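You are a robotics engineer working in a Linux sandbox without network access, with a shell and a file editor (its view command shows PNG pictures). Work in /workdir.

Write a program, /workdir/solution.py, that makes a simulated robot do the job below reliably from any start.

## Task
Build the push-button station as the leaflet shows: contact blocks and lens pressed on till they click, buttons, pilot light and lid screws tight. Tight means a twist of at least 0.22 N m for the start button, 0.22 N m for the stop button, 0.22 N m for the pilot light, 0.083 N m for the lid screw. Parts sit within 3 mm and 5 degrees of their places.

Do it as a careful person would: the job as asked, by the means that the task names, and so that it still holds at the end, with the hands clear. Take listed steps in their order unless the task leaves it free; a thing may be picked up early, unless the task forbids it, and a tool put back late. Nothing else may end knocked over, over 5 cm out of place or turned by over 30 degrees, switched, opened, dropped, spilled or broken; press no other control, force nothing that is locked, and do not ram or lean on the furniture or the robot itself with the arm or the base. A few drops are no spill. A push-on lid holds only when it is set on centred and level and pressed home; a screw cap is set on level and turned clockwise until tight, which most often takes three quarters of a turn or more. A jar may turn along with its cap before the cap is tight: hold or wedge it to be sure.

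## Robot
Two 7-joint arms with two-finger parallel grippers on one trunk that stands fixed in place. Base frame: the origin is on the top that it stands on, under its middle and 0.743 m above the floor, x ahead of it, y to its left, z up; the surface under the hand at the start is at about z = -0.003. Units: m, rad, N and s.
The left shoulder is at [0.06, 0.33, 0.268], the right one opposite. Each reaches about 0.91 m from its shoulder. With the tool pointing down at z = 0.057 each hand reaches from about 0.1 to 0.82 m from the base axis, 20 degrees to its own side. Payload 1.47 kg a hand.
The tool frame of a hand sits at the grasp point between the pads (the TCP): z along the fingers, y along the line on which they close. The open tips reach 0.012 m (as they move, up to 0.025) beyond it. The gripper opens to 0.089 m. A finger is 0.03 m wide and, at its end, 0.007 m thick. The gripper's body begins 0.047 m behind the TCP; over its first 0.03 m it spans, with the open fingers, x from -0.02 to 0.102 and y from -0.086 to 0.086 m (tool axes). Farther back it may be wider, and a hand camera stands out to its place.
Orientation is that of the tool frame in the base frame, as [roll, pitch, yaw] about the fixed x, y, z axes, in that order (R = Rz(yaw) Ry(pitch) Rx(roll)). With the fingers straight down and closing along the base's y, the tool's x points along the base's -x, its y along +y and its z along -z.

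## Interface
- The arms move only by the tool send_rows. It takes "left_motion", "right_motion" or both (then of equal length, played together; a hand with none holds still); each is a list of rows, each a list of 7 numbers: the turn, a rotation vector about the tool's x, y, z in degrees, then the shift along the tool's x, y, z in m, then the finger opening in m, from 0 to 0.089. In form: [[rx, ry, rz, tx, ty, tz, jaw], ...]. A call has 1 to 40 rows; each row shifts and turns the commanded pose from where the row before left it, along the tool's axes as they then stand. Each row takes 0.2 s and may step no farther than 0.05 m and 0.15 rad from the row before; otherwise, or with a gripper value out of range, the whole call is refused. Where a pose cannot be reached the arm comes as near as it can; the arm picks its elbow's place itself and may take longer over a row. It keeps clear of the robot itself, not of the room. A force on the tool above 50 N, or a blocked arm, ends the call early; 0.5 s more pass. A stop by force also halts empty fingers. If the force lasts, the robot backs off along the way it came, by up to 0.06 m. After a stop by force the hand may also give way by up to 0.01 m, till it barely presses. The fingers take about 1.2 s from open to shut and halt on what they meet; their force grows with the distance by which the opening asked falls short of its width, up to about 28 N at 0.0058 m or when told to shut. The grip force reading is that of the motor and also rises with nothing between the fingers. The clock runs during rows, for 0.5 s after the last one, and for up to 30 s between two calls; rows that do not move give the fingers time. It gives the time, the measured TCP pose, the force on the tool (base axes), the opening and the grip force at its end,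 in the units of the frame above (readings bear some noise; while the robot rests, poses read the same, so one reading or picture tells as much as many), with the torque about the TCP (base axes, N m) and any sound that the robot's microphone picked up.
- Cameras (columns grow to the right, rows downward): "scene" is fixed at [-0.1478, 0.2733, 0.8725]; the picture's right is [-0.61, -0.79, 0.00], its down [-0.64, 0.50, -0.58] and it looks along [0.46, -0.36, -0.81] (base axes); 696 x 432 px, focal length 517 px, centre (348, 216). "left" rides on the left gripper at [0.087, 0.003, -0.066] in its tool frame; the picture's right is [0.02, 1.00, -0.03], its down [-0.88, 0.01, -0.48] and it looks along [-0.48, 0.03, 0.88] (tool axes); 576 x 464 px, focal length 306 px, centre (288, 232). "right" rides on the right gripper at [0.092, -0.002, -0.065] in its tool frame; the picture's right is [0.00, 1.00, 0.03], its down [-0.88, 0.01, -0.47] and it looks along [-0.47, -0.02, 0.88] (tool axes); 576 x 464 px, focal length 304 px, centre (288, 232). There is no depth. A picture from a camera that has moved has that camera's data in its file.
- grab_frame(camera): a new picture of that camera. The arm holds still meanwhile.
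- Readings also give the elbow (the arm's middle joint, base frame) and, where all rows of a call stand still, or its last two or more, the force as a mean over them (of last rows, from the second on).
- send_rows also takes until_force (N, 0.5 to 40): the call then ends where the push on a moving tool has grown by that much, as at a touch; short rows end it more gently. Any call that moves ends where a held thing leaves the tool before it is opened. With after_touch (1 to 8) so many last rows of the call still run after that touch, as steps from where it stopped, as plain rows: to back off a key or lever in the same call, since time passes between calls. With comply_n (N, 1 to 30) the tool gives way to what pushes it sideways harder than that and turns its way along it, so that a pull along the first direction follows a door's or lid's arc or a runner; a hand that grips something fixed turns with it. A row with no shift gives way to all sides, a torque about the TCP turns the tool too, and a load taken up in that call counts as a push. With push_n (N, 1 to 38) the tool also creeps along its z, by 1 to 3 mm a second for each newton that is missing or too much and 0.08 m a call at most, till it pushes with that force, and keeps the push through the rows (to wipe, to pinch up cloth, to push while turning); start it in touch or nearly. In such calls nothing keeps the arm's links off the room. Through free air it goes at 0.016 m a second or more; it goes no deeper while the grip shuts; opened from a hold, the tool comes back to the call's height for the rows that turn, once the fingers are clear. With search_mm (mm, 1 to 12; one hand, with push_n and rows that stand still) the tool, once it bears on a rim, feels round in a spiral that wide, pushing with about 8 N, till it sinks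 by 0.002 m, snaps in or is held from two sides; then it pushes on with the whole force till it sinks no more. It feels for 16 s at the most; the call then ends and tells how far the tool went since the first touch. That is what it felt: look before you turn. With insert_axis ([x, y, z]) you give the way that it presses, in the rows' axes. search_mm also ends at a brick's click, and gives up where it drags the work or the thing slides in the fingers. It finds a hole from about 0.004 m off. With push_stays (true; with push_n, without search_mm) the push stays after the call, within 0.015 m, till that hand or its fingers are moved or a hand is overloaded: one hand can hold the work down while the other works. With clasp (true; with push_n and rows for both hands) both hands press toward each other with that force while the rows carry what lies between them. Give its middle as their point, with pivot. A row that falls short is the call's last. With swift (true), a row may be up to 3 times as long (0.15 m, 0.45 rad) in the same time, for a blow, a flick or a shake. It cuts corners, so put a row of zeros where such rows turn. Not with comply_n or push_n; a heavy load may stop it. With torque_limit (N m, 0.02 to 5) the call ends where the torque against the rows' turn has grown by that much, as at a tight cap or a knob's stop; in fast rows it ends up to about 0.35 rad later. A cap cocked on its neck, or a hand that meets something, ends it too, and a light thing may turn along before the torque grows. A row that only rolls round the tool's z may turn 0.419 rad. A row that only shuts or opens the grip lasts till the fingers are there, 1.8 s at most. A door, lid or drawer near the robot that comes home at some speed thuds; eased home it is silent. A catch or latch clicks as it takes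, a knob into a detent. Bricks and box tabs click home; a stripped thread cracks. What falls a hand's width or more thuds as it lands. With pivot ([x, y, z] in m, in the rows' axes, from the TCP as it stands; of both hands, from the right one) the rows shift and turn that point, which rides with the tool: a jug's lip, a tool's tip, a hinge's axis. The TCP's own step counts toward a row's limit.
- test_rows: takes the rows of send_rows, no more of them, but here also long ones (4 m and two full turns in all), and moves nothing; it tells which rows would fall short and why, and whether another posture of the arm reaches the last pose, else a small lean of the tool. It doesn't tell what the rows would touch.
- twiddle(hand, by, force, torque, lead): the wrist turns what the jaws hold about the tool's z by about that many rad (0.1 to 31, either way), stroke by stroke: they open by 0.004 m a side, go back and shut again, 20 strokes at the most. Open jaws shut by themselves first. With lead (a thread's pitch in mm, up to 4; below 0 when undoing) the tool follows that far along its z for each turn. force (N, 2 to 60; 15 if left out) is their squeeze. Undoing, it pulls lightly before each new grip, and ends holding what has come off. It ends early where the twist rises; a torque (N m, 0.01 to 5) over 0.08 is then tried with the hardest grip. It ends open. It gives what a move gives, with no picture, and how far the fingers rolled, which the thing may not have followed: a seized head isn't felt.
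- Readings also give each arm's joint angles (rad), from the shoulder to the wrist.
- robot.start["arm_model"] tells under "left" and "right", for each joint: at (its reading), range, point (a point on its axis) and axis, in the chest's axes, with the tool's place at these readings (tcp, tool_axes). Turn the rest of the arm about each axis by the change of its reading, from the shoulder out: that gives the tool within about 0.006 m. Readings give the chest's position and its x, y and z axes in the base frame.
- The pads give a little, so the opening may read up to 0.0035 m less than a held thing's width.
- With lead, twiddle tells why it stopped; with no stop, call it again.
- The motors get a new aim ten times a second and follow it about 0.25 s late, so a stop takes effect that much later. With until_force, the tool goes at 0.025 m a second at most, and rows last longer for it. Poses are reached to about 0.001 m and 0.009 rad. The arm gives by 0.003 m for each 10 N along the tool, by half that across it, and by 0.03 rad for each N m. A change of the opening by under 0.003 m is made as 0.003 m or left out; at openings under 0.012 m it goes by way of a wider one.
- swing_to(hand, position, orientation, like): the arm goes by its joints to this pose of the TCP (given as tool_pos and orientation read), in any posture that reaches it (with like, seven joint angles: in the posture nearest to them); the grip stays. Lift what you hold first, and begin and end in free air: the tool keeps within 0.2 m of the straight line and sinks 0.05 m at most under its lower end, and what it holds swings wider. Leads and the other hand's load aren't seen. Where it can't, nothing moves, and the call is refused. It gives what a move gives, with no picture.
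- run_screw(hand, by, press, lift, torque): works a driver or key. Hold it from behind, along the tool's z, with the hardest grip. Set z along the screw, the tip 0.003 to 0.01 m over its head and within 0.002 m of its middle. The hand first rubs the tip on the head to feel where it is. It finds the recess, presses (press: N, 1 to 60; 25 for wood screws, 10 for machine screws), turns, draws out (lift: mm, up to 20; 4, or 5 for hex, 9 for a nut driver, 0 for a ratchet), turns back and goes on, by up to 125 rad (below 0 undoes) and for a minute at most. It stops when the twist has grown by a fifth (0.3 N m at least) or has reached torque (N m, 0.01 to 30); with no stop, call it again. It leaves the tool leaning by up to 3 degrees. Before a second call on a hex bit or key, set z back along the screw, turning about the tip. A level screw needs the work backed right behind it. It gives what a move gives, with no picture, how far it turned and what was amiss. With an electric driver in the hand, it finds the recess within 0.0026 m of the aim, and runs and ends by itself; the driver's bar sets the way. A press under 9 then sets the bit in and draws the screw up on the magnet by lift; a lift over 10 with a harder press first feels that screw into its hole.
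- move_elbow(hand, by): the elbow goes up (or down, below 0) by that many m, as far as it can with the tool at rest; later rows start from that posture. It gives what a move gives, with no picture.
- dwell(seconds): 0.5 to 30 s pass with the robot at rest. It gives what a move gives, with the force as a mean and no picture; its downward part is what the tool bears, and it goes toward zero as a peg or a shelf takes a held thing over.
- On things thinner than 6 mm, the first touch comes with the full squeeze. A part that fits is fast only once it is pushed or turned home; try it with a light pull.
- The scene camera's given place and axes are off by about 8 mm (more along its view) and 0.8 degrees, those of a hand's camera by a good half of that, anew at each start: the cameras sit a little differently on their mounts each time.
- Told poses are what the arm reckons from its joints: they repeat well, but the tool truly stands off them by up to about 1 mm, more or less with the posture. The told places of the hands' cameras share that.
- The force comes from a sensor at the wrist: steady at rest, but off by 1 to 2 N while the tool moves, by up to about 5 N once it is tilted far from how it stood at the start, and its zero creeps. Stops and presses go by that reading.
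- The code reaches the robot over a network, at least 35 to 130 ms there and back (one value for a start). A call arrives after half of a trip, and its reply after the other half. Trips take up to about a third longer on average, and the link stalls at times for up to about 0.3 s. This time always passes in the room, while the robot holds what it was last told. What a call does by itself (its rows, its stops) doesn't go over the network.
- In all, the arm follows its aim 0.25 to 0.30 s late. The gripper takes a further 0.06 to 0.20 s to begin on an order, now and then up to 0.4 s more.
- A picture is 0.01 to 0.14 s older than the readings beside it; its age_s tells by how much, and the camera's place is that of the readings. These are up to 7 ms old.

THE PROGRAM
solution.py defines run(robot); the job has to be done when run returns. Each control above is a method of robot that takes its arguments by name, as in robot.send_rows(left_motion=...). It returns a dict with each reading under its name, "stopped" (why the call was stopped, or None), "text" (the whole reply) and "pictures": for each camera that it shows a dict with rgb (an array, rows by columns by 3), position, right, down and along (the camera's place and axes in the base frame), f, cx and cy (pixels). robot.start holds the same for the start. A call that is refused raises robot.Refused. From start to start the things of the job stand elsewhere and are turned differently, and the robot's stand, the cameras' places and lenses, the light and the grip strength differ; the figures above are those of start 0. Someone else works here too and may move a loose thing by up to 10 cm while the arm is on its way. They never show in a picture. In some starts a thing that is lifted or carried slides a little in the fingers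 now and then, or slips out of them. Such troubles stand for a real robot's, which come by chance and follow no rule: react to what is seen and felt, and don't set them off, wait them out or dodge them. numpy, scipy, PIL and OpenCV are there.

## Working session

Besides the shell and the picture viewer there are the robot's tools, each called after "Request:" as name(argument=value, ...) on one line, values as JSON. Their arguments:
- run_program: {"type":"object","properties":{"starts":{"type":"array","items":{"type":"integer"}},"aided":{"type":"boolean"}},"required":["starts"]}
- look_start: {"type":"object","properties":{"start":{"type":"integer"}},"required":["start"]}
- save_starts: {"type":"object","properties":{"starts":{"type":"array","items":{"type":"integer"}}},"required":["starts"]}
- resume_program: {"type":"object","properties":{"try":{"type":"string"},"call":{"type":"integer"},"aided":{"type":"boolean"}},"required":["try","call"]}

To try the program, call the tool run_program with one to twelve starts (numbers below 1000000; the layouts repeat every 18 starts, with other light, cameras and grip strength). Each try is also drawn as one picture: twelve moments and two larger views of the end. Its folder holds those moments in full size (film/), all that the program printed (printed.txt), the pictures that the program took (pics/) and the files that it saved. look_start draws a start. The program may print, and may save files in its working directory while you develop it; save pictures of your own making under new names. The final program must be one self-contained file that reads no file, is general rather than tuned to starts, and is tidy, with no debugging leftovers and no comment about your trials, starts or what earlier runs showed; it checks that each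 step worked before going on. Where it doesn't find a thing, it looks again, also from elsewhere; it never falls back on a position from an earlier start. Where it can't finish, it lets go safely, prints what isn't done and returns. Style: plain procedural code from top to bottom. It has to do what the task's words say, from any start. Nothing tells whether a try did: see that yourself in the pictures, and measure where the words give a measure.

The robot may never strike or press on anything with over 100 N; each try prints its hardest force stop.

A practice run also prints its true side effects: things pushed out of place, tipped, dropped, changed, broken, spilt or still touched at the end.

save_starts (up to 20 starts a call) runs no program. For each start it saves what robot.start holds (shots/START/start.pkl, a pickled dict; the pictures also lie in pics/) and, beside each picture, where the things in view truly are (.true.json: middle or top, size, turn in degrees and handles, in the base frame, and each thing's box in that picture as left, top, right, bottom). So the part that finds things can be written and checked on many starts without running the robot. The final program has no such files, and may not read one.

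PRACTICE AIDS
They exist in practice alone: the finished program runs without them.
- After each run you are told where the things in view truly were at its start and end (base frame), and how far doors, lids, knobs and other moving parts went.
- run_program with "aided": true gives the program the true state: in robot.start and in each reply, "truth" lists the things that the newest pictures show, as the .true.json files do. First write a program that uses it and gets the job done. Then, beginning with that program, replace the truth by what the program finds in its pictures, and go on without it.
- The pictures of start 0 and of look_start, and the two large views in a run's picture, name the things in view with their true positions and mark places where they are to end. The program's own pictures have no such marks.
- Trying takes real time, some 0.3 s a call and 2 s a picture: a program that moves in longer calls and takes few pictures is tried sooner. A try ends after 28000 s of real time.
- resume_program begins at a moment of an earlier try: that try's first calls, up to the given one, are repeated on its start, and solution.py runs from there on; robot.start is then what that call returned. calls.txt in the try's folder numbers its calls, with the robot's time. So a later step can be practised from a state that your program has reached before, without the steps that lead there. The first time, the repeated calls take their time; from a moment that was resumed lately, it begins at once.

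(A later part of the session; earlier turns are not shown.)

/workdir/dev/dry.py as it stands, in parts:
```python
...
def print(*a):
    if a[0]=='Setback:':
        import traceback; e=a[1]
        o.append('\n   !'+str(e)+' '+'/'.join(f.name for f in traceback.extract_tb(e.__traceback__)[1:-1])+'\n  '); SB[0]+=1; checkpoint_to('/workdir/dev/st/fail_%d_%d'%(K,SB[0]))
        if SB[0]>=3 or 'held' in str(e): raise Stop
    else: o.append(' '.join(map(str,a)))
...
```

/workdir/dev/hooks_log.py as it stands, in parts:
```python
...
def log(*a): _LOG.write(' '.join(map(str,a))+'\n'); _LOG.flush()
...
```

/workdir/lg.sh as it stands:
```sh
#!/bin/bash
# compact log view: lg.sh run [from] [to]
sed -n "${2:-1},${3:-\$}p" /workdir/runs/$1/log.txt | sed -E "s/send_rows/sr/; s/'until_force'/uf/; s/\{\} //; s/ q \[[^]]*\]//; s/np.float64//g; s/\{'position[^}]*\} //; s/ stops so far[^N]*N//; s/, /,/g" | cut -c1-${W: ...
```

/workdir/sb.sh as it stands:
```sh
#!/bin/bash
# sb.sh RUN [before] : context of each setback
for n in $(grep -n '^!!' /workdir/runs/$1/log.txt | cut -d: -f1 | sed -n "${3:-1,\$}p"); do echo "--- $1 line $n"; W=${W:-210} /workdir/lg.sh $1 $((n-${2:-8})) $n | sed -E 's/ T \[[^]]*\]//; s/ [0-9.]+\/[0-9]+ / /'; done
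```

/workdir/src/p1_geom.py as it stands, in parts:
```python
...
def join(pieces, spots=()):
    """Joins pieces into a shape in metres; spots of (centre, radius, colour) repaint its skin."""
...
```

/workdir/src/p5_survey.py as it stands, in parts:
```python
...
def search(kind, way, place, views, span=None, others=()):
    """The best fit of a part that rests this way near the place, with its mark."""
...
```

```bash
cd /workdir && cat > dev/tp.py <<'E'
import sys,re
for run in sys.argv[1:]:
    L=open(f'/workdir/runs/{run}/log.txt').read().split('\n'); on=False; out=[]; prev=''
    for l in L:
        if l.startswith('=='): on='tighten_screws' in l; 
        if l.startswith('!!') and on: out.append('\n'+l)
        if not on: continue
        if 'brace' in l and '#' in l: out.append('\n>')
        if 'inhand driver' in l: out.append('IH'+l.split('driver')[1].replace(' ',''))
        m=re.search(r'over driver \[(.*?)\]',l)
        if m:
            v=[float(x) for x in m.group(1).split(',')]
            if 'until_force' in prev: out.append('(%.1f,%.1f)%.1f'%tuple(v))
            else:
                T=re.search(r' T \[(.*?)\]',prev); t=float(T.group(1).split(',')[2]) if T else 0
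                out.append('s%.1f/%d%s'%(v[2],t*1000,'*' if 'stopped' in prev else ''))
        if '# wring' in l: out.append('W'+l.split()[-1])
        if not l.startswith('  '): prev=l
    print(run,' '.join(out))
E
python dev/tp.py 043_start0 043_start8 043_start11 043_start13
```

```text
043_start0 
> 
> IH[0.1,-0.1,-0.1][0.3,-0.3,0.2]0.79 (-0.6,-3.0)2.8 (-0.5,0.9)0.8 s-0.3/10 (-0.3,-0.1)0.7 s-0.6/20 (-0.5,0.9)0.1 s-0.6/0 (-0.4,-0.2)0.3 s-0.9/10 (-0.4,0.1)-0.7 s-1.2/10 (-1.0,0.3)-3.8 (-1.0,1.0)-2.7 (-0.7,0.2)-2.5 (-0.9,0.8)-3.9 (-0.9,1.0)-3.9 (1.4,-1.5)-0.6 s-0.8/10 (1.2,-1.7)-0.9 s-1.2/10 (1.3,-1.4)-1.1 s-1.3/20 (-0.4,0.5)-3.1 (2.0,0.0)-1.3 s-1.6/20 (1.9,-0.2)-1.3 s-1.8/10 (2.2,-0.3)-1.6 s-1.7/20 (1.3,0.7)-1.8 s-2.0/10 (1.4,0.9)-1.8 s-2.1/30 (0.6,1.0)-2.2 s-2.5/30 (0.0,1.0)-2.1 s-4.3/10 (0.4,1.8)-2.2 (-1.8,1.8)-4.2 s-5.4/-10 (-2.3,2.0)-4.1 s-5.6/40 (-3.1,2.2)-4.4 s-5.6/20 (-2.4,2.7)-3.7 (-3.5,1.9)-5.9 W0.14 s-6.1/140 s-6.1/140 
> IH[-0.7,0.0,-2.3][-0.2,-0.3,-0.1]0.42 (-0.1,-2.7)-1.1 (-0.2,0.4)-0.9 (-2.4,-0.1)-2.9 s-4.1/20 (-2.5,0.4)-3.2 s-4.4/10 (-2.6,0.4)-2.9 (-2.8,0.8)-2.7 (-2.9,-0.4)-4.2 s-4.4/30 (-2.4,-0.2)-4.0 s-4.8/20 (-2.9,-0.1)-4.1 s-4.8/20 (-2.9,-0.1)-3.7 s-5.2/20 (-3.6,-0.4)-3.8 s-5.4/10 (-4.0,-0.2)-4.1 s-5.6/20 (-4.9,-0.3)-2.6 (-5.1,0.3)-2.5 (-3.1,-1.3)-5.6 s-5.8/20 (-3.4,-1.1)-4.6 s-6.2/20 (-3.1,-1.4)-4.7 (-3.5,-0.9)-6.4 s-8.3/10 (-4.2,-1.1)-6.9 s-8.7/20 (-3.6,-1.4)-7.8 s-8.9/30 (-3.7,-1.6)-7.7 s-9.1/20 (-3.8,-1.7)-7.8 s-9.1/40 (-3.8,-1.6)-7.8 W0.13 s-9.6/130 s-9.6/130 IH[-0.6,0.3,-1.9][-0.4,0.5,-0.3]0.47
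043_start8 
> 
> IH[-0.2,-0.7,0.2][0.3,-0.5,0.2]0.75 (-0.6,-2.1)1.9 (-0.2,0.3)-0.1 s-1.0/10 (-1.8,1.6)1.8 (-0.4,0.6)-1.0 s-1.4/-10 (-0.1,0.6)-1.4 s-1.6/0 (-0.6,0.8)-1.6 s-1.7/0 (-0.4,0.5)-1.8 s-1.9/0 (-0.7,0.4)-1.9 s-2.0/10 (-1.0,-0.0)-2.0 s-2.1/0 (-1.0,0.4)-2.3 s-2.7/-10 (-1.3,0.1)-2.5 s-2.9/0 (-1.0,0.4)-2.8 s-2.9/-10 (-0.9,-0.9)-3.0 s-3.1/0 (-1.5,-0.6)-3.0 s-3.3/10 (-1.1,-0.6)-3.4 s-3.7/0 (-1.2,-0.5)-2.6 s-3.8/0 (-0.5,-0.5)-3.8 s-4.1/10 (-0.9,-0.2)-4.0 s-4.2/0 (-0.9,-0.5)-4.2 s-4.4/20 (-1.2,-0.2)-4.5 W0.14 s-4.3/130 s-4.3/130 
> IH[-0.2,0.4,-0.4][-0.3,0.2,-0.2]0.69 (-0.4,-1.5)0.6 (-0.2,-1.5)0.2 (-1.1,1.0)2.3 (-0.4,-1.4)0.3 s-0.6/-20 (-0.4,-1.4)-0.9 s-1.0/10 (-0.6,-1.4)-0.7 s-1.0/0 (-1.2,-1.6)-0.0 s-1.5/0 (-1.4,-1.3)0.1 (-2.0,0.7)1.3 (-0.4,-4.3)1.7 (0.4,-0.3)1.8 (-3.8,-1.3)1.6 (-0.4,-2.3)-0.1 s-1.6/10 (-2.2,-2.0)1.1 (-0.2,-1.5)-0.1 s-1.8/10 (-0.5,-2.1)-1.7 s-2.0/0 (-1.4,-2.2)-0.4 (-1.2,-1.5)-1.9 s-2.1/10 (-1.5,-1.3)-1.0 s-2.3/0 (-1.1,-1.5)-1.2 s-2.4/0 (-2.4,-0.2)-0.1 (-1.6,-1.8)-2.6 s-2.6/10 (-1.9,-1.4)-1.1 s-2.8/10 (-2.3,-1.4)-1.0 (-1.9,-1.1)-1.1 (-1.7,-2.0)-3.2 s-3.1/10 (-2.2,-2.6)-3.1 s-3.4/0 (-2.4,-1.9)-1.9 (-2.6,-2.2)-2.0 s-3.5/0 (-2.9,-1.5)-1.4 (-2.5,-2.0)-2.7 s-3.7/10 (-2.7,-2.5)-3.8 W0.14 s-4.0/130 s-4.0/130 IH[-1.9,0.6,-0.2][-0.3,-1.6,-0.2]0.72
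043_start11 
> 
> IH[0.8,0.4,0.3][-0.1,-0.3,-0.0]0.72 (-0.1,-2.6)2.4 (-0.2,0.2)0.4 s0.1/30 (-0.4,0.3)0.2 s-1.1/10 (0.1,0.1)-0.0 s-1.2/40 (-0.2,-0.1)-1.3 s-1.5/20 (-0.4,0.0)-1.3 s-1.6/40 (-0.2,-0.1)-1.8 s-1.9/10 (-0.3,-0.3)-1.8 s-2.3/30 (-1.0,-0.1)-2.0 s-2.2/10 (-1.1,-0.3)-2.2 s-2.5/30 (-0.9,0.0)-1.5 s-2.7/30 (-0.7,-0.4)-2.8 s-3.0/30 (-1.1,-0.0)-3.0 s-3.2/30 (-0.9,0.3)-2.1 s-3.3/20 (-0.6,-0.2)-2.7 s-3.5/30 (-1.6,0.7)-3.4 s-3.7/40 (-0.0,0.3)-2.8 W0.13 s-3.8/120 s-3.8/120 
> IH[0.1,0.2,-0.6][-0.1,-0.1,-0.1]0.74 (-1.0,-2.9)2.9 (0.5,-0.3)1.1 s-0.6/20 (0.3,-0.6)0.6 s-0.5/30 (0.2,-0.3)-0.8 s-1.0/30 (0.1,-0.5)-0.9 s-1.3/30 (-0.3,-0.6)-0.9 s-1.2/30 (-0.4,-0.7)-1.2 s-1.6/30 (-0.8,-0.5)-1.4 s-1.6/30 (-0.5,-0.6)-1.1 s-2.1/30 (-0.9,-0.5)-2.0 s-2.2/30 (-1.1,-0.7)-2.1 s-2.3/40 (-1.6,-1.0)-2.3 s-2.6/30 (-1.8,-1.5)-2.6 s-2.5/30 (-2.2,-1.4)-2.6 s-2.8/30 (-2.4,-1.5)-2.7 s-3.0/20 (-2.5,-0.9)-1.8 s-3.4/30 (-2.6,-1.5)-3.4 W0.15 s-3.6/160 s-3.6/160 IH[-2.0,-0.3,0.7][-0.0,-1.0,0.0]0.73
043_start13 
> 
> IH[0.1,-0.5,0.0][0.7,-0.5,0.4]0.71 (0.4,-1.1)1.1 (0.2,-0.2)0.8 (-0.3,0.5)1.4 (-0.2,-0.2)0.8 (-0.1,0.2)1.0 (-2.4,0.3)2.5 (0.4,-0.1)1.5 (-1.2,3.3)2.9 (-0.5,-2.6)2.4 (2.4,0.2)3.1 (-2.4,2.4)2.8 (1.2,-3.1)2.9 (1.6,2.4)2.7 (-3.6,-0.6)2.8 (2.9,-1.1)3.1 (-1.1,2.2)3.0 
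!! Setback: a screw did not get tight IH[-0.2,-0.2,0.8][-0.3,0.8,-0.2]0.73 
> 
> IH[-0.3,-0.3,-0.2][0.1,-0.1,0.1]0.6 (0.6,-2.7)3.1 (-0.5,-0.3)1.1 s-0.3/10 (-0.7,0.0)-0.3 s-0.5/10 (-0.8,-0.0)0.2 s-0.8/10 (-1.3,-0.1)-0.5 s-1.1/10 (-1.7,0.4)-0.3 s-1.1/10 (-1.9,0.3)-1.0 s-1.4/10 (-1.6,0.3)-1.1 s-1.6/10 (-1.9,0.8)0.1 (-1.0,2.5)1.7 (-1.5,-0.4)-0.7 s-1.5/10 (-1.7,-0.7)-0.6 s-1.7/10 (-1.4,-0.8)-1.3 s-1.9/10 (-1.1,-1.2)-1.9 s-2.2/0 (-1.3,-1.0)-2.3 s-2.5/10 (-1.7,-1.0)-2.5 s-2.8/10 (-1.8,-0.8)-1.4 s-2.9/10 (-1.8,-0.5)-2.9 s-3.1/0 (-1.7,-0.9)-2.8 W0.14 s-3.3/150 s-3.3/150 
> IH[0.7,0.2,0.6][-0.2,1.1,-0.1]0.63 (-0.6,-1.7)0.3 (-0.6,-0.7)0.6 (-0.2,-0.3)0.7 (1.4,-0.6)2.1 (-0.5,1.9)2.4 (-0.7,-0.8)0.3 s-0.1/10 (-1.3,-1.0)0.2 s-1.1/10 (-1.5,-1.4)-1.2 s-1.3/10 (-1.5,-0.9)-1.3 s-1.6/10 (-1.6,-0.9)-1.6 s-1.8/0 (-1.6,-0.9)-1.8 s-2.1/10 (-1.6,-1.2)-2.0 s-2.1/10 (-2.1,-1.1)-2.1 s-2.4/10 (-2.0,-1.1)-2.3 s-2.7/20 (-2.4,-1.1)-2.5 s-2.8/20 (-2.5,-1.4)-2.7 s-3.1/10 (-2.4,-1.7)-2.8 s-3.2/10 (-2.5,-1.4)-3.1 s-3.4/10 (-2.4,-1.1)-3.5 s-3.6/20 (-2.7,-1.3)-2.5 s-3.8/20 (-2.5,-1.1)-3.7 s-3.9/40 (-2.3,-1.6)-3.4 W0.14 s-4.1/140 s-4.1/140 IH[-1.0,0.0,-1.9][-0.0,-0.2,-0.0]0.59
```

```bash
cd /workdir && ./sb.sh 043_start13 14 1; ./sb.sh 043_start13 40 3 | grep -v -E 'swing_to|sr [lr] [0-9]+ \[' | cut -c1-200; ./sb.sh 043_start0 10 1
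```

```text
--- 043_start13 line 61
46 snap left 90
47 swing_to l 0 [394.5,311.1,119.0] F [0.3,0.0,-0.1] w 0.0887 g 0.1
48 snap left 91
49 swing_to l 0 [418.4,292.1,118.7] F [0.1,0.0,0.1] w 0.0887 g 0.1
50 snap left 95
51 swing_to l 0 [396.0,582.6,228.2] F [0.1,-0.2,-0.1] w 0.0887 g 0.1
52 swing_to l 0 [136.2,763.2,348.2] F [-0.1,-0.3,0.1] w 0.0887 g 0.0
53 swing_to r 0 [401.3,-385.7,340.6] F [0.1,-0.1,-0.1] w 0.0884 g 0.1
54 swing_to r 0 [208.6,-52.7,122.0] F [0.3,0.0,-0.1] w 0.0884 g 0.1
55 snap right 110
56 swing_to r 0 [171.0,-35.3,121.8] F [0.3,0.0,0.0] w 0.0884 g 0.0
57 snap right 112
58 swing_to r 0 [204.4,-68.8,121.5] F [0.2,-0.2,0.0] w 0.0884 g 0.0
59 snap right 115
!! Setback: the base was not found
--- 043_start13 line 990
726 snap right 2476
728 snap right 2478
730 snap right 2480
732 snap right 2482
736 snap right 2488
739 snap right 2491
743 snap right 2495
   # inspect lens [486.8,-194.1,-0.6] 0.09 [485.5,-194.8,-0.6] [0.0,0.0,1.0] cpu 0.9
747 snap right 2499
750 snap right 2502
755 snap right 2505
   # inspect lens [417.9,-322.6,4.0] 0.09 [423.9,-329.0,4.0] [-1.0,-0.0,0.0] cpu 1.2
759 snap left 2512
761 snap left 2516
763 snap left 2518
!! Setback: the lens was not found
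--- 043_start0 line 96
61 sr r 1 [337.8,-105.2,84.7] F [0.1,0.5,-0.1] w 0.0888 g 0.0
62 sr r 1 [337.7,-105.3,84.6] F [0.3,0.4,0.1] w 0.0688 g 0.0
63 snap right 194
   # refit base [0.1,0.5,0.4] 0.1 0.54
64 sr r 1 [337.9,-104.8,64.6] F [0.5,0.0,0.3] w 0.0688 g 0.1
65 sr r 4 {uf: 7.0} [337.3,-104.8,25.3] F [0.1,0.3,-0.1] w 0.0688 g 0.1
66 sr r 6 {uf: 4.0} [337.8,-104.5,19.4] F [0.3,0.4,0.0] w 0.0688 g 0.0
67 sr r 1 [337.5,-104.7,19.7] F [0.0,0.4,0.6] w 0.0568 g 27.6
68 sr r 3 [337.4,-104.6,70.2] F [0.4,0.3,-0.8] w 0.0568 g 27.4
69 sr LOST stopped in row 4 (right hand): the held thing left the tool; the commanded pose is now the measured one None [([136.5,763.8,348.3],0.0884),([269.9,-19.3,59.3],0.042)]
!! Setback: the base slipped out of the fingers
```

```bash
cd /workdir && cat src/p5_survey.py
```

```text
# ---------------------------------------------------------------- maps of the table

def cell_points(z=0.0):
    return np.dstack(np.meshgrid(np.arange(MAP_SIZE[0]), np.arange(MAP_SIZE[1]), [0])) * CELL + vec(*MAP_CORNER, z)


def on_map(view, image, z):
    """The image as it falls on the map's cells at this height."""
    camera = np.array([[view["f"], 0, view["mid"][0]], [0, view["f"], view["mid"][1]], [0, 0, 1]]) @ view["C"].T
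    warp = camera @ np.c_[EX * CELL, EY * CELL, vec(*MAP_CORNER, z) - view["c"]]
    ahead = warp[2, 0] * np.arange(MAP_SIZE[0]) + warp[2, 1] * np.arange(MAP_SIZE[1])[:, None] + warp[2, 2] > 0
    return cv2.warpPerspective(image, warp, MAP_SIZE, flags=cv2.INTER_NEAREST | cv2.WARP_INVERSE_MAP) * ahead


def cell_of(points):
    index = np.clip(np.round((points[..., :2] - MAP_CORNER) / CELL).astype(int), 0, np.array(MAP_SIZE) - 1)
    return index[..., 1], index[..., 0]


def disc(cells):
    return cv2.getStructuringElement(cv2.MORPH_ELLIPSE, (2 * cells + 1, 2 * cells + 1))


def plain_patches(view):
    """Labels the smooth patches whose tint is near the table's; the wall is one of them."""
    tone = cv2.GaussianBlur(tones(view), (0, 0), 2)
    slope = np.hypot(*(cv2.Sobel(tone[..., 2], cv2.CV_32F, k, 1 - k) for k in (0, 1))) / 8
    plain = (norm(tone[..., :2] - S["tint"][view["hand"]]) < 0.15) & (slope < 0.013) & (paint(view) > 0)
    return cv2.connectedComponents(cv2.erode(np.uint8(plain), disc(3)), connectivity=4, ltype=cv2.CV_16U)[1]


def find_wall(views):
    """Grows the known table top; the wall rises at that edge of it which has plain surface beyond."""
    points, top = cell_points(), S["home"]
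    patches = [on_map(view, plain_patches(view), S["table"]) * (norm(points - view["c"]) < 1.0) for view in views]
    bare = [on_map(view, paint(view), S["table"]) & bit("table") > 0 for view in views]
    plain = sum(labels > 0 for labels in patches)
    for _ in range(4):
        votes = 0
        for labels, mask in zip(patches, bare):
            known = np.bincount(labels[top & mask], minlength=labels.max() + 1) / (np.bincount(labels.ravel()) + 1)
            votes = votes + ((known > 0.04)[labels] & mask & (labels > 0))
        pieces = cv2.connectedComponents(cv2.erode(np.uint8(S["home"] | (votes > 0.5 * plain)), disc(1)))[1]
        top = pieces == np.median(pieces[S["home"]])
    S["top"] = top
    top, plain = (points[::3, ::3][mask[::3, ::3]] for mask in (top, plain > 0))
    best = -1
    for azimuth in range(-75, 76):
        normal = turn(EZ, azimuth)[:, 0]
        edge = np.percentile(top @ normal, 99.8)
        score = np.sum(top @ normal > edge - 0.05) * (50 + np.sum(np.abs(plain @ normal - edge - 0.1) < 0.08))
        if score > best:
            best, S["wall"] = score, (normal, edge + 0.012)


def carve(view):
    """Lowers the height map wherever the view looks through to the bare table."""
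    bare = cv2.erode(np.uint8(paint(view) & bit("table") > 0), disc(1))
    for height in LAYERS:
        clear = on_map(view, bare, S["table"] + height) > 0
        S["height"][clear] = np.minimum(S["height"][clear], height)
        if abs(height - 0.15) < MM:
            S["aloft"] &= ~clear


def colour_votes(views, colours, z):
    """Per cell, the share of the views that show these colours at this height; near views count more."""
    votes, seen = np.zeros((2,) + MAP_SIZE[::-1], np.float32)
    for view in views:
        x, y = (np.float32(MAP_CORNER[k] + CELL * np.arange(MAP_SIZE[k]) - view["c"][k]) for k in (0, 1))
        weight = np.maximum(x ** 2 + y[:, None] ** 2 + np.float32(view["c"][2] ** 2), 0.14) ** -2
        flat = on_map(view, paint(view), z)
        votes += weight * np.mean([flat & bit(colour) > 0 for colour in colours], 0, np.float32)
        seen += weight * (flat > 0)
    return votes / np.maximum(seen, 1e-6)


# ---------------------------------------------------------------- finding parts

def views_of(point, views, most):
    """The nearest views that have the point in sight."""
    showing = [view for view in views if unblocked(view, point + lattice([EX, EY], [0.01] * 2, 0.01)).all()]
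    return sorted(showing, key=lambda view: norm(view["c"] - point))[:most]


def main_colour(kind):
    marks = {"base": "black", "lid": "yellow", "box": "yellow", "lens": "amber", "screw": "metal", "start": "green",
             "stop": "red", "pilot": "white", "driver": "red"}
    return marks.get(kind.split()[0], kind.split()[0])


def likely_places(kind, way, views, allowed):
    """Where patches of the kind's colour and size show in the views."""
    body = resting(kind, way, np.zeros(3))
    shape = body["shape"]
    marked = (shape["colour"] == COLOURS.index(main_colour(kind))) & ((shape["normal"] @ way.T)[:, 2] > 0.5)
    top = to_world(body, shape["skin"][marked] if marked.any() else shape["skin"])
    colours = {"white": ("white", "bright", "bright")}.get(main_colour(kind), [main_colour(kind)])
    votes = colour_votes(views, colours, np.median(top[:, 2])) * allowed
    if kind == "screw":
        votes *= cv2.dilate(opened(S["height"] > 0, 4), disc(1)) == 0
    width = max(0.7 * np.sqrt(top[:, :2].var(0).sum()) / CELL, 1.5)
    soft = cv2.GaussianBlur(votes, (0, 0), width)
    halo = cv2.GaussianBlur(votes, (0, 0), 2.5 * width)
    peaks = (soft == cv2.dilate(soft, disc(int(width)))) & (soft > 0.1) & (halo < 0.75 * soft)
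    return cell_points(middle(body)[2])[peaks][np.argsort(-(soft - 1.7 * halo)[peaks])]


def handle_places(views):
    """Where the screwdriver's colours show one over the other, above a wooden stand."""
    votes = sum(colour_votes(views, [colour], S["table"] + z) for colour, z in (("wood", 0.035), ("black", 0.165), ("red", 0.2)))
    votes = cv2.GaussianBlur(votes, (0, 0), 3) * open_ground()
    peaks = (votes == cv2.dilate(votes, disc(25))) & (votes > 0.8)
    return cell_points()[peaks][np.argsort(-votes[peaks])]


def settled(body, views, others):
    """The best fit within some millimetres of the body's place on the table, with its mark."""
    shift = best_shift(body, views, lattice([EX, EY], [6 * MM] * 2, 0.6 * MM), 1.5, others)[0]
    fits = [refine({**body, "t": body["t"] + k * shift}, views, ON_TABLE, others, reaches=(6, 4, 3, 2, 2, 1)) for k in (0, 1)]
    return max(({**fit, "mark": judge(fit, views, others)} for fit in fits), key=lambda fit: fit["mark"])


def search(kind, way, place, views, span=None, others=()):
    """The best fit of a part that rests this way near the place, with its mark."""
    size = norm(np.ptp(S["shapes"][kind]["cloud"], axis=0))
    span = span or 0.006 + 0.15 * size
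    shifts = lattice([EX, EY], [span] * 2, max(span / 9, 1.2 * MM))
    trials = []
    for yaw in np.arange(0, 1 if is_round(kind) and abs(way[2, 2]) > 0.99 else 360, 4 if size > 0.1 else 12):
        body = resting(kind, turn(EZ, yaw) @ way, place)
        shift, score = best_shift(body, views, shifts, 2.0, others)
        trials.append((score, {**body, "t": body["t"] + shift}))
    scores = np.array([score for score, _ in trials])
    peaks = np.flatnonzero((scores >= np.roll(scores, 1)) & (scores >= np.roll(scores, -1)))
    fits = [refine(trials[k][1], views, ON_TABLE, others) for k in peaks[np.argsort(-scores[peaks])][:4]]
    if kind == "screw":
        fits += [resting(kind, turn(EZ, 180) @ fit["R"], middle(fit)) for fit in fits[:2]]
    fits = [settled(fit, views, others) if size > 0.1 or kind == "screw" else fit for fit in fits]
    return max(({**fit, "mark": judge(fit, views, others)} for fit in fits), key=lambda fit: fit["mark"])


def is_large(kind):
    return kind in ("base", "lid", "box")


def convincing(fit):
    return fit["mark"] > (0.2 if is_large(fit["kind"]) else 0.26)


def overlap(a, b):
    """The larger share of either body's outline points that lie within the other."""
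    return max(inside(one["shape"], to_body(one, to_world(two, two["shape"]["cloud"][::5])), 1.5 * MM).mean()
               for one, two in ((a, b), (b, a)))


def rated(fit, views):
    """The fit with its merit, which is its mark less what other things right beside it make doubtful.
    A plate that shows no lettering lies on its face."""
    if family(fit["kind"]) == "plate" and fit["R"][2, 2] > 0:
        strip = to_world(fit, (lattice([EX, EY], [11, 2.5], 0.7) + vec(0, -24, 4)) * MM)
        if np.mean([np.log(sample(view["soft"], project(view, strip)).mean(1) + 6).std() for view in views]) < 0.045:
            fit = {**fit, "t": to_world(fit, 4 * MM * EZ), "R": fit["R"] @ turn(EY, 180)}
    return {**fit, "merit": fit["mark"] * (0.2 + 0.8 * surround(fit, views, "table") ** 2)}


def sightings(kind, ways, views, allowed, most):
    """Fits of this kind at the likeliest places that no other part takes, the best first."""
    found, allowed = [], allowed & (cv2.dilate(footprints(placed()), disc(2)) == 0)
    for way in ways:
        for place in likely_places(kind, way, views, allowed)[:most]:
            near = views_of(place, views, 3)
            if near:
                found.append(rated(search(kind, way, place, near), near))
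    distinct = []
    for fit in sorted(found, key=lambda fit: -fit["merit"]):
        if all(overlap(fit, other) < 0.4 for other in distinct + placed()):
            distinct.append(fit)
    return distinct


def filled(mask):
    """The cells within the outline of the mask."""
    cells = np.zeros(MAP_SIZE[::-1], np.uint8)
    return cv2.fillConvexPoly(cells, cv2.convexHull(cv2.findNonZero(np.uint8(mask))), 1) if mask.any() else cells


def table_top():
    return filled(S["top"]) > 0


def open_ground():
    """The table top within reach, but for the robot's feet and the leaflet."""
    points, covered = cell_points()[..., :2], (S["height"] > 0) & table_top()
    leaflet = opened(covered & (points @ S["wall"][0][:2] > S["wall"][1] - 0.3), 35)
    leaflet = cv2.dilate(cv2.dilate(leaflet, disc(17)) & opened(covered, 12), disc(7))
    return (cv2.erode(filled(S["top"]), disc(8)) > leaflet) & (from_columns(points) > 0.065) & (from_columns(points) < 0.88)


def find_parts(views):
    """Takes the parts that the views leave no doubt about; the colourful ones come first."""
    allowed = open_ground()
    kinds = {part["kind"] for part in S["parts"] if part["t"] is None} - {"driver"}
    for kind in sorted(kinds, key=lambda kind: (main_colour(kind) not in HUES, is_round(kind), kind)):
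        wanted = [part for part in S["parts"] if part["kind"] == kind and part["t"] is None]
        for part, fit in zip(wanted, sightings(kind, resting_ways(kind)[:1], views, allowed, 16 if kind == "screw" else 8)):
            if fit["merit"] > max(0.26, 0.85 * fit["mark"] * (family(kind) == "plate")):
                part.update(fit)


def footprints(parts):
    mask = np.zeros(MAP_SIZE[::-1], np.uint8)
    for part in parts:
        cells = np.int32(cell_of(to_world(part, part["shape"]["cloud"]))[::-1]).T.copy()
        cv2.fillConvexPoly(mask, cv2.convexHull(cells), 1)
    return mask


def opened(mask, cells):
    return cv2.morphologyEx(np.uint8(mask), cv2.MORPH_OPEN, disc(cells))


def map_fixtures():
    """Points on all that stands on the table but the parts: stands, the screwdriver, the leaflet and the robot."""
    parts, points = footprints(part for part in placed() if part is not S["driver"]), cell_points()
    standing, from_wall = (S["height"] > 0.006) & table_top(), S["wall"][1] - points @ S["wall"][0]
    cores = opened(standing & (cv2.dilate(parts, disc(4)) == 0), 3)
    height = S["height"] * standing * cv2.dilate(cores, disc(4)) * (cv2.dilate(parts, disc(1)) == 0)
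    S["height"][(height == 0) & (cv2.dilate(parts, disc(8)) > 0)] = 0
    handle = cv2.dilate(opened(S["aloft"] & (height > 0.03), 3), disc(2)) > 0
    low = (cv2.dilate(np.uint8(handle), disc(22)) == 0) & S["wooden"]
    height[low] = np.minimum(height[low], 0.025)
    height[handle] = np.maximum(height[handle], 0.23)
    if "stand" in S:
        around = norm((points - S["stand"]["t"])[..., :2]) < 0.07
        height[around] = np.minimum(height[around], 0.075)
    leaflet = opened((height > 0) & (from_wall > 0) & (from_wall < 0.3), 35)
    if leaflet.any():
        foot = np.percentile(from_wall[leaflet > 0], 99.5) + 0.006
        face = (cv2.dilate(leaflet, disc(18)) > 0) & (from_wall < foot)
        height[face] = np.minimum(S["height"] * (height > 0), 2.4 * (foot - from_wall))[face]
    for hand in HANDS:
        out = (points - shoulder(hand))[..., :2]
        height[np.abs(out).max(-1) < 0.08] = 0.003 * (height > 0)[np.abs(out).max(-1) < 0.08]
        height[norm(out) < 0.066] = 0.02
        height[norm(out) < 0.056] = LAYERS[-1]
    height[norm(points) < 0.056] = LAYERS[-1]
    clouds = []
    for low, high in zip(LAYERS, LAYERS[1:]):
        above = np.uint8(height > low + MM)
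        outer = (above > cv2.erode(above, disc(2))) | (above > 0) & (height < high + MM)
        gap = 2 if low < 0.06 else 4
        clouds.append(points[::gap, ::gap][outer[::gap, ::gap]] + EZ * (S["table"] + high - 2 * MM))
    S["fixtures"], S["taken"] = np.vstack(clouds), (height > 0) | ~table_top()


# ---------------------------------------------------------------- looking around

def snap(hand):
    """A picture from the hand. It hangs free for that, so its force reading is the sensor's zero."""
    picture = S["robot"].grab_frame(camera=hand)["pictures"][hand]
    S["unloaded"][hand] = reading(hand, "force")
    return make_view(picture, hand, tool(hand), float(reading(hand, "width")))


def camera_pose(hand, target, distance, R):
    """The tool pose with these axes whose camera has the target in its middle."""
    place, along = S["camera"][hand]
    return target - R @ (place + distance * along), R


def learn_tint(hand, views):
    """The table's tint in this hand's camera, from the ground between the shoulders and the hands."""
    points = cell_points(S["table"])[S["home"]][::20]
    seen = np.vstack([sample(tones(view), project(view, points[unblocked(view, points)]))[:, :2] for view in views])
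    tint = np.median(seen, 0)
    for radius in (0.15, 0.08, 0.06):
        tint = np.median(seen[norm(seen - tint) < max(radius, np.percentile(norm(seen - tint), 10))], 0)
    S["tint"][hand] = tint


def begin(robot):
    S.update(robot=robot, last=robot.start, scale=1.0, table=-0.005, working="left", camera={}, aim={},
             tint={}, level={}, jaw={hand: OPEN for hand in HANDS}, mount={hand: np.zeros(6) for hand in HANDS},
             wall=(EX, 0.55), shapes=kit_shapes(), height=np.full(MAP_SIZE[::-1], LAYERS[-1], np.float32),
             aloft=np.ones(MAP_SIZE[::-1], bool), brace=None, heard="", avoid=[], shaken=False,
             unloaded={hand: np.zeros(3) for hand in HANDS})
    S["in a row"], S["steps"] = 0, [[{"kind": kind, "seat": vec(*seat)} for kind, *seat in step] for step in STEPS]
    S["base"], S["driver"] = {"kind": "base"}, {"kind": "driver"}
    S["parts"] = [S["base"], *sum(S["steps"], []), S["driver"]]
    for part in S["parts"]:
        part.update(shape=S["shapes"][part["kind"]], t=None)
    load_arms(robot.start)
    corners, S["resting"] = [], {hand: spine(hand, reading(hand, "joint angles")) for hand in HANDS}
    for hand in HANDS:
        picture, (p, R) = robot.start["pictures"][hand], tool(hand)
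        S["camera"][hand] = ((picture["position"] - p) @ R, picture["along"] @ R)
        corners += [shoulder(hand) * [1, 0.6, 0] + 0.04 * EX, 0.75 * p]
    S["ahead"] = (tool("left")[0] + tool("right")[0]) / 2
    home = cv2.convexHull(np.int32(cell_of(np.array(corners))[::-1]).T.copy())
    S["home"] = cv2.fillConvexPoly(np.zeros(MAP_SIZE[::-1], np.uint8), home, 1) > 0
    S["fixtures"] = lattice([EX, EY], [0.6, 0.8], 0.03) + vec(0.5, 0, 0.25)


def look_around(hand):
    """Pictures all round from near the hand's start; they also show how its camera sits."""
    p, R = tool(hand)
    out = (p - shoulder(hand)) * [1, 1, 0]
    move(hand, vec(*p[:2], max(p[2], 0.36)))
    place, views = vec(*(shoulder(hand) + unit(out) * min(norm(out), 0.36))[:2], 0.36), []
    side = np.sign(np.cross(out, R[:, 0])[2])
    for roll, jaw in ((135, OPEN), (45, 0.05), (-45, 0.015), (-135, OPEN)):
        S["jaw"][hand] = jaw
        move(hand, place, pointing_down(heading(out) + side * roll))
        views.append(snap(hand))
    rough_mount(hand, views)
    for view in views:
        set_mount(view, S["mount"][hand])
    learn_tint(hand, views)
    return views


def view_from(hand, target, distance, leans, azimuths=range(0, 360, 30)):
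    """A picture with the target in its middle, from the easiest of these poses; None if there is none."""
    choices = [(azimuth, lean) for azimuth in azimuths for lean in leans]
    poses = [camera_pose(hand, target, distance, pointing_down(*choice)) for choice in choices]
    q, cost = postures(hand, poses)
    cost += [0.04 * abs(lean - leans[0]) + 0.2 * norm(rotvec(R.T @ tool(hand)[1])) for (_, lean), (_, R) in zip(choices, poses)]
    cloud = obstacles(coarse=True)
    for k in np.argsort(cost)[:np.isfinite(cost).sum()]:
        points = spine(hand, q[k])
        if min(path_clearance(hand, *zip(poses[k]), cloud), arm_clearance(points, cloud), self_clearance(hand, points) - 0.02) > 0.02:
            work_with(hand)
            return snap(hand) if fly(hand, *poses[k]) else None
    return None


def close_ups(hand, target, distance, leans=(0, 14, -10, 28), count=3):
    """Pictures of the target from all round."""
    sector = 360 // count
    views = [view_from(hand, target, distance, leans, range(first, first + sector - 30, 20)) for first in range(0, 360, sector)]
    return [view for view in views if view]


def nearest_hand(point):
    return min(HANDS, key=lambda hand: norm(point - shoulder(hand)))


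def sweep(offset):
    """Pictures straight down on the table, in rows along the wall."""
    normal, distance = S["wall"]
    along = np.cross(EZ, normal)
    centre = S["ahead"] @ along
    spots = [normal * (distance - back - offset) + along * (centre + side + offset) + 0.41 * EZ
             for side in (0.42, 0.21, 0, -0.21, -0.42) for back in (0.26, 0.5)]
    views, top = [], table_top()
    for hand in sorted(HANDS, key=lambda hand: hand != S["working"]):
        for spot in spots:
            if nearest_hand(spot) == hand and top[cell_of(spot)]:
                views.append(view_from(hand, spot, 0, (28, 14, 0)))
    return [view for view in views if view]


def calibrate(views):
    """Finds the lid and the base, and from them the kit's scale, the table's height and the cameras' seats."""
    base, (lid,) = S["base"], S["steps"][2]
    base["t"] = lid["t"] = None
    fits = []
    for S["scale"] in (0.95, 1.0, 1.05):
        fits += [(fit["mark"], S["scale"], fit) for fit in sightings("lid", [np.eye(3)], views, open_ground(), 2)]
    need(fits, "the lid was not found")
    _, S["scale"], fit = max(fits, key=lambda entry: entry[0])
    lid.update(fit)
    fine_mount(nearest_hand(lid["t"]), views, [lid], (6, 4, 3, 2, 2, 1))
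    S["table"] = lid["t"][2]
    fits = sightings("base", [np.eye(3)], views, open_ground(), 3)
    need(fits, "the base was not found")
    base.update(fits[0])
    map_fixtures()
    scales = []
    for hand in sorted(HANDS, key=lambda hand: hand != nearest_hand(lid["t"])):
        near = min((lid, base), key=lambda part: norm(part["t"] - shoulder(hand)) + 0.25 * (part is base))
        close = close_ups(hand, middle(near), 0.2) or close_ups(hand, middle(near), 0.33, (28, -14, 42))
        need(close, "there is no view of the station")
        views += close
        for _ in range(2):
            fit = search(near["kind"], np.eye(3), middle(near), close)
            if fit["mark"] > judge(near, close):
                near.update(fit)
            fine_mount(hand, views, [base, lid])
        need(judge(near, close) > 0.25, f"the {near['kind']} was not found")
        S["table"] = S["level"][hand] = near["t"][2]
        scales += [S["scale"]] * len(close) * (2 if near is lid else 1)
    S["scale"] = np.mean(scales)
    base["t"][2] = lid["t"][2] = S["table"]


def propped(fit, views, others):
    """Fits near this one in which the part lies on or against something."""
    tips = [np.eye(3)] + [turn(turn(EZ, k) @ np.cross(EZ, fit["R"][:, 1] + 0.01 * EX), 14) for k in range(0, 360, 90)]
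    found, centre = [], middle(fit)
    for tip in tips[:1 if is_round(fit["kind"]) else 5]:
        body = {**fit, "R": tip @ fit["R"], "t": centre + tip @ (fit["t"] - centre) + 5 * MM * EZ}
        body = refine(body, views, LOOSE, others, reaches=(12, 10, 8, 6, 4, 3, 2, 2))
        tilted = angle_between(body["R"][2], fit["R"][2]) > 3.5 and (fit["kind"] == "driver" or not is_round(fit["kind"]))
        if to_world(body, body["shape"]["cloud"])[:, 2].min() - S["table"] > (-2.5 if tilted else 2.5) * MM:
            found.append({**body, "mark": judge(body, views, others) - 0.1})
    return found


def inspect(kind, place):
    """The best fit, in close-ups, of a part of this kind near the place; None if there is no view of it."""
    hand, distance = nearest_hand(place), 0.24 if is_large(kind) or kind == "driver" else 0.17
    views = close_ups(hand, place, distance) or close_ups(hand, place, distance + 0.1, (14, 28, -14, 42))
    others = [part for part in placed() if norm(middle(part) - place) < 0.12]
    near, fits = norm((cell_points() - place)[..., :2]) < 0.03, []
    for k, way in enumerate(resting_ways(kind)[:1 if family(kind) == "plate" else 3] if views else []):
        fit = search(kind, way, [*likely_places(kind, way, views, near), place][0], views, others=others)
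        fits += [{**fit, "mark": fit["mark"] - 0.02 * k} for fit in [fit] + propped(fit, views, others)]
    return rated(max(fits, key=lambda fit: fit["mark"]), views) if fits else None


def pick_out(part, views, allowed):
    """Checks the likeliest sightings of the part from near by and takes the best, if it convinces."""
    kind, fits = part["kind"], []
    for sighting in sightings(kind, resting_ways(kind), views, allowed, 12 if kind == "screw" else 5)[:3]:
        if sighting["merit"] > 0.06 and all(fit["merit"] < 0.3 and fit["mark"] < 0.5 for fit in fits):
            fit = inspect(kind, middle(sighting))
            if fit and (fit["mark"] > 0.3 or kind == "screw" and fit["merit"] > 0.22):
                fits += [fit] if all(overlap(fit, other) < 0.4 for other in placed()) else []
    if fits:
        part.update(max(fits, key=lambda fit: fit["mark"] + fit["merit"]))
        map_fixtures()


def look_near(part, hint):
    """Looks for a part on the table round the place where it was last seen."""
    place = vec(*hint[:2], S["table"])
    near = norm(cell_points(S["table"]) - place) < 0.25
    pick_out(part, close_ups(nearest_hand(place), place, 0.3, (14, 28, 0, -14)), open_ground() & near)


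def look_on_station(part):
    """Looks for a part that has come to lie in the base or on the lid."""
    base, kind, fits = S["base"], part["kind"], []
    views, over = close_ups(nearest_hand(base["t"]), middle(base), 0.2), cv2.dilate(footprints([base]), disc(8)) > 0
    others = [base] + [other for other in placed() if other.get("seated")]
    for level in np.array((4, 11, 24, 37) if base["kind"] == "base" else (59, 62)) * MM * S["scale"]:
        lowered = [{**view, "c": view["c"] - level * EZ} for view in views]
        for way in resting_ways(kind)[:1 if family(kind) == "plate" else 3]:
            for place in likely_places(kind, way, lowered, over)[:3]:
                fit = search(kind, way, place, lowered, others=[{**other, "t": other["t"] - level * EZ} for other in others])
                fits.append({**fit, "t": fit["t"] + level * EZ})
    for fit in sorted(fits, key=lambda fit: -fit["mark"])[:4]:
        fits += [{**tipped, "mark": tipped["mark"] + 0.07} for tipped in propped(fit, views, others)]
    fits = [fit for fit in fits if fit["mark"] > 0.36 and all(overlap(fit, other) < 0.3 for other in others[1:])]
    if fits:
        part.update(rated(max(fits, key=lambda fit: fit["mark"]), views))


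def look_for(part):
    """Finds a part whose place is not known."""
    for offset in (0.04, -0.06):
        if part["t"] is None:
            pick_out(part, sweep(offset), open_ground())
        if part["t"] is None and part is not S["base"]:
            look_on_station(part)
    need(part["t"] is not None, f"the {part['kind']} was not found")


def survey():
    """Finds the wall, the fixtures and the parts."""
    views = look_around("left") + look_around("right")
    find_wall(views)
    park("right")
    for offset in (0, 0.08, -0.08):
        views += sweep(offset)
        find_wall(views)
        for view in views:
            carve(view)
        S["wooden"] = cv2.dilate(opened(colour_votes(views, ["wood"], S["table"] + 0.01) > 0.6, 3), disc(10)) > 0
        if attempt(calibrate, views):
            break
    need(len(S["level"]) == 2, "the base and the lid were not found")
    find_parts(views)
    map_fixtures()
    for part in reversed(S["parts"][:-1]):
        if part["t"] is None:
            pick_out(part, views, open_ground())
    S["handles"] = handle_places(views)
```

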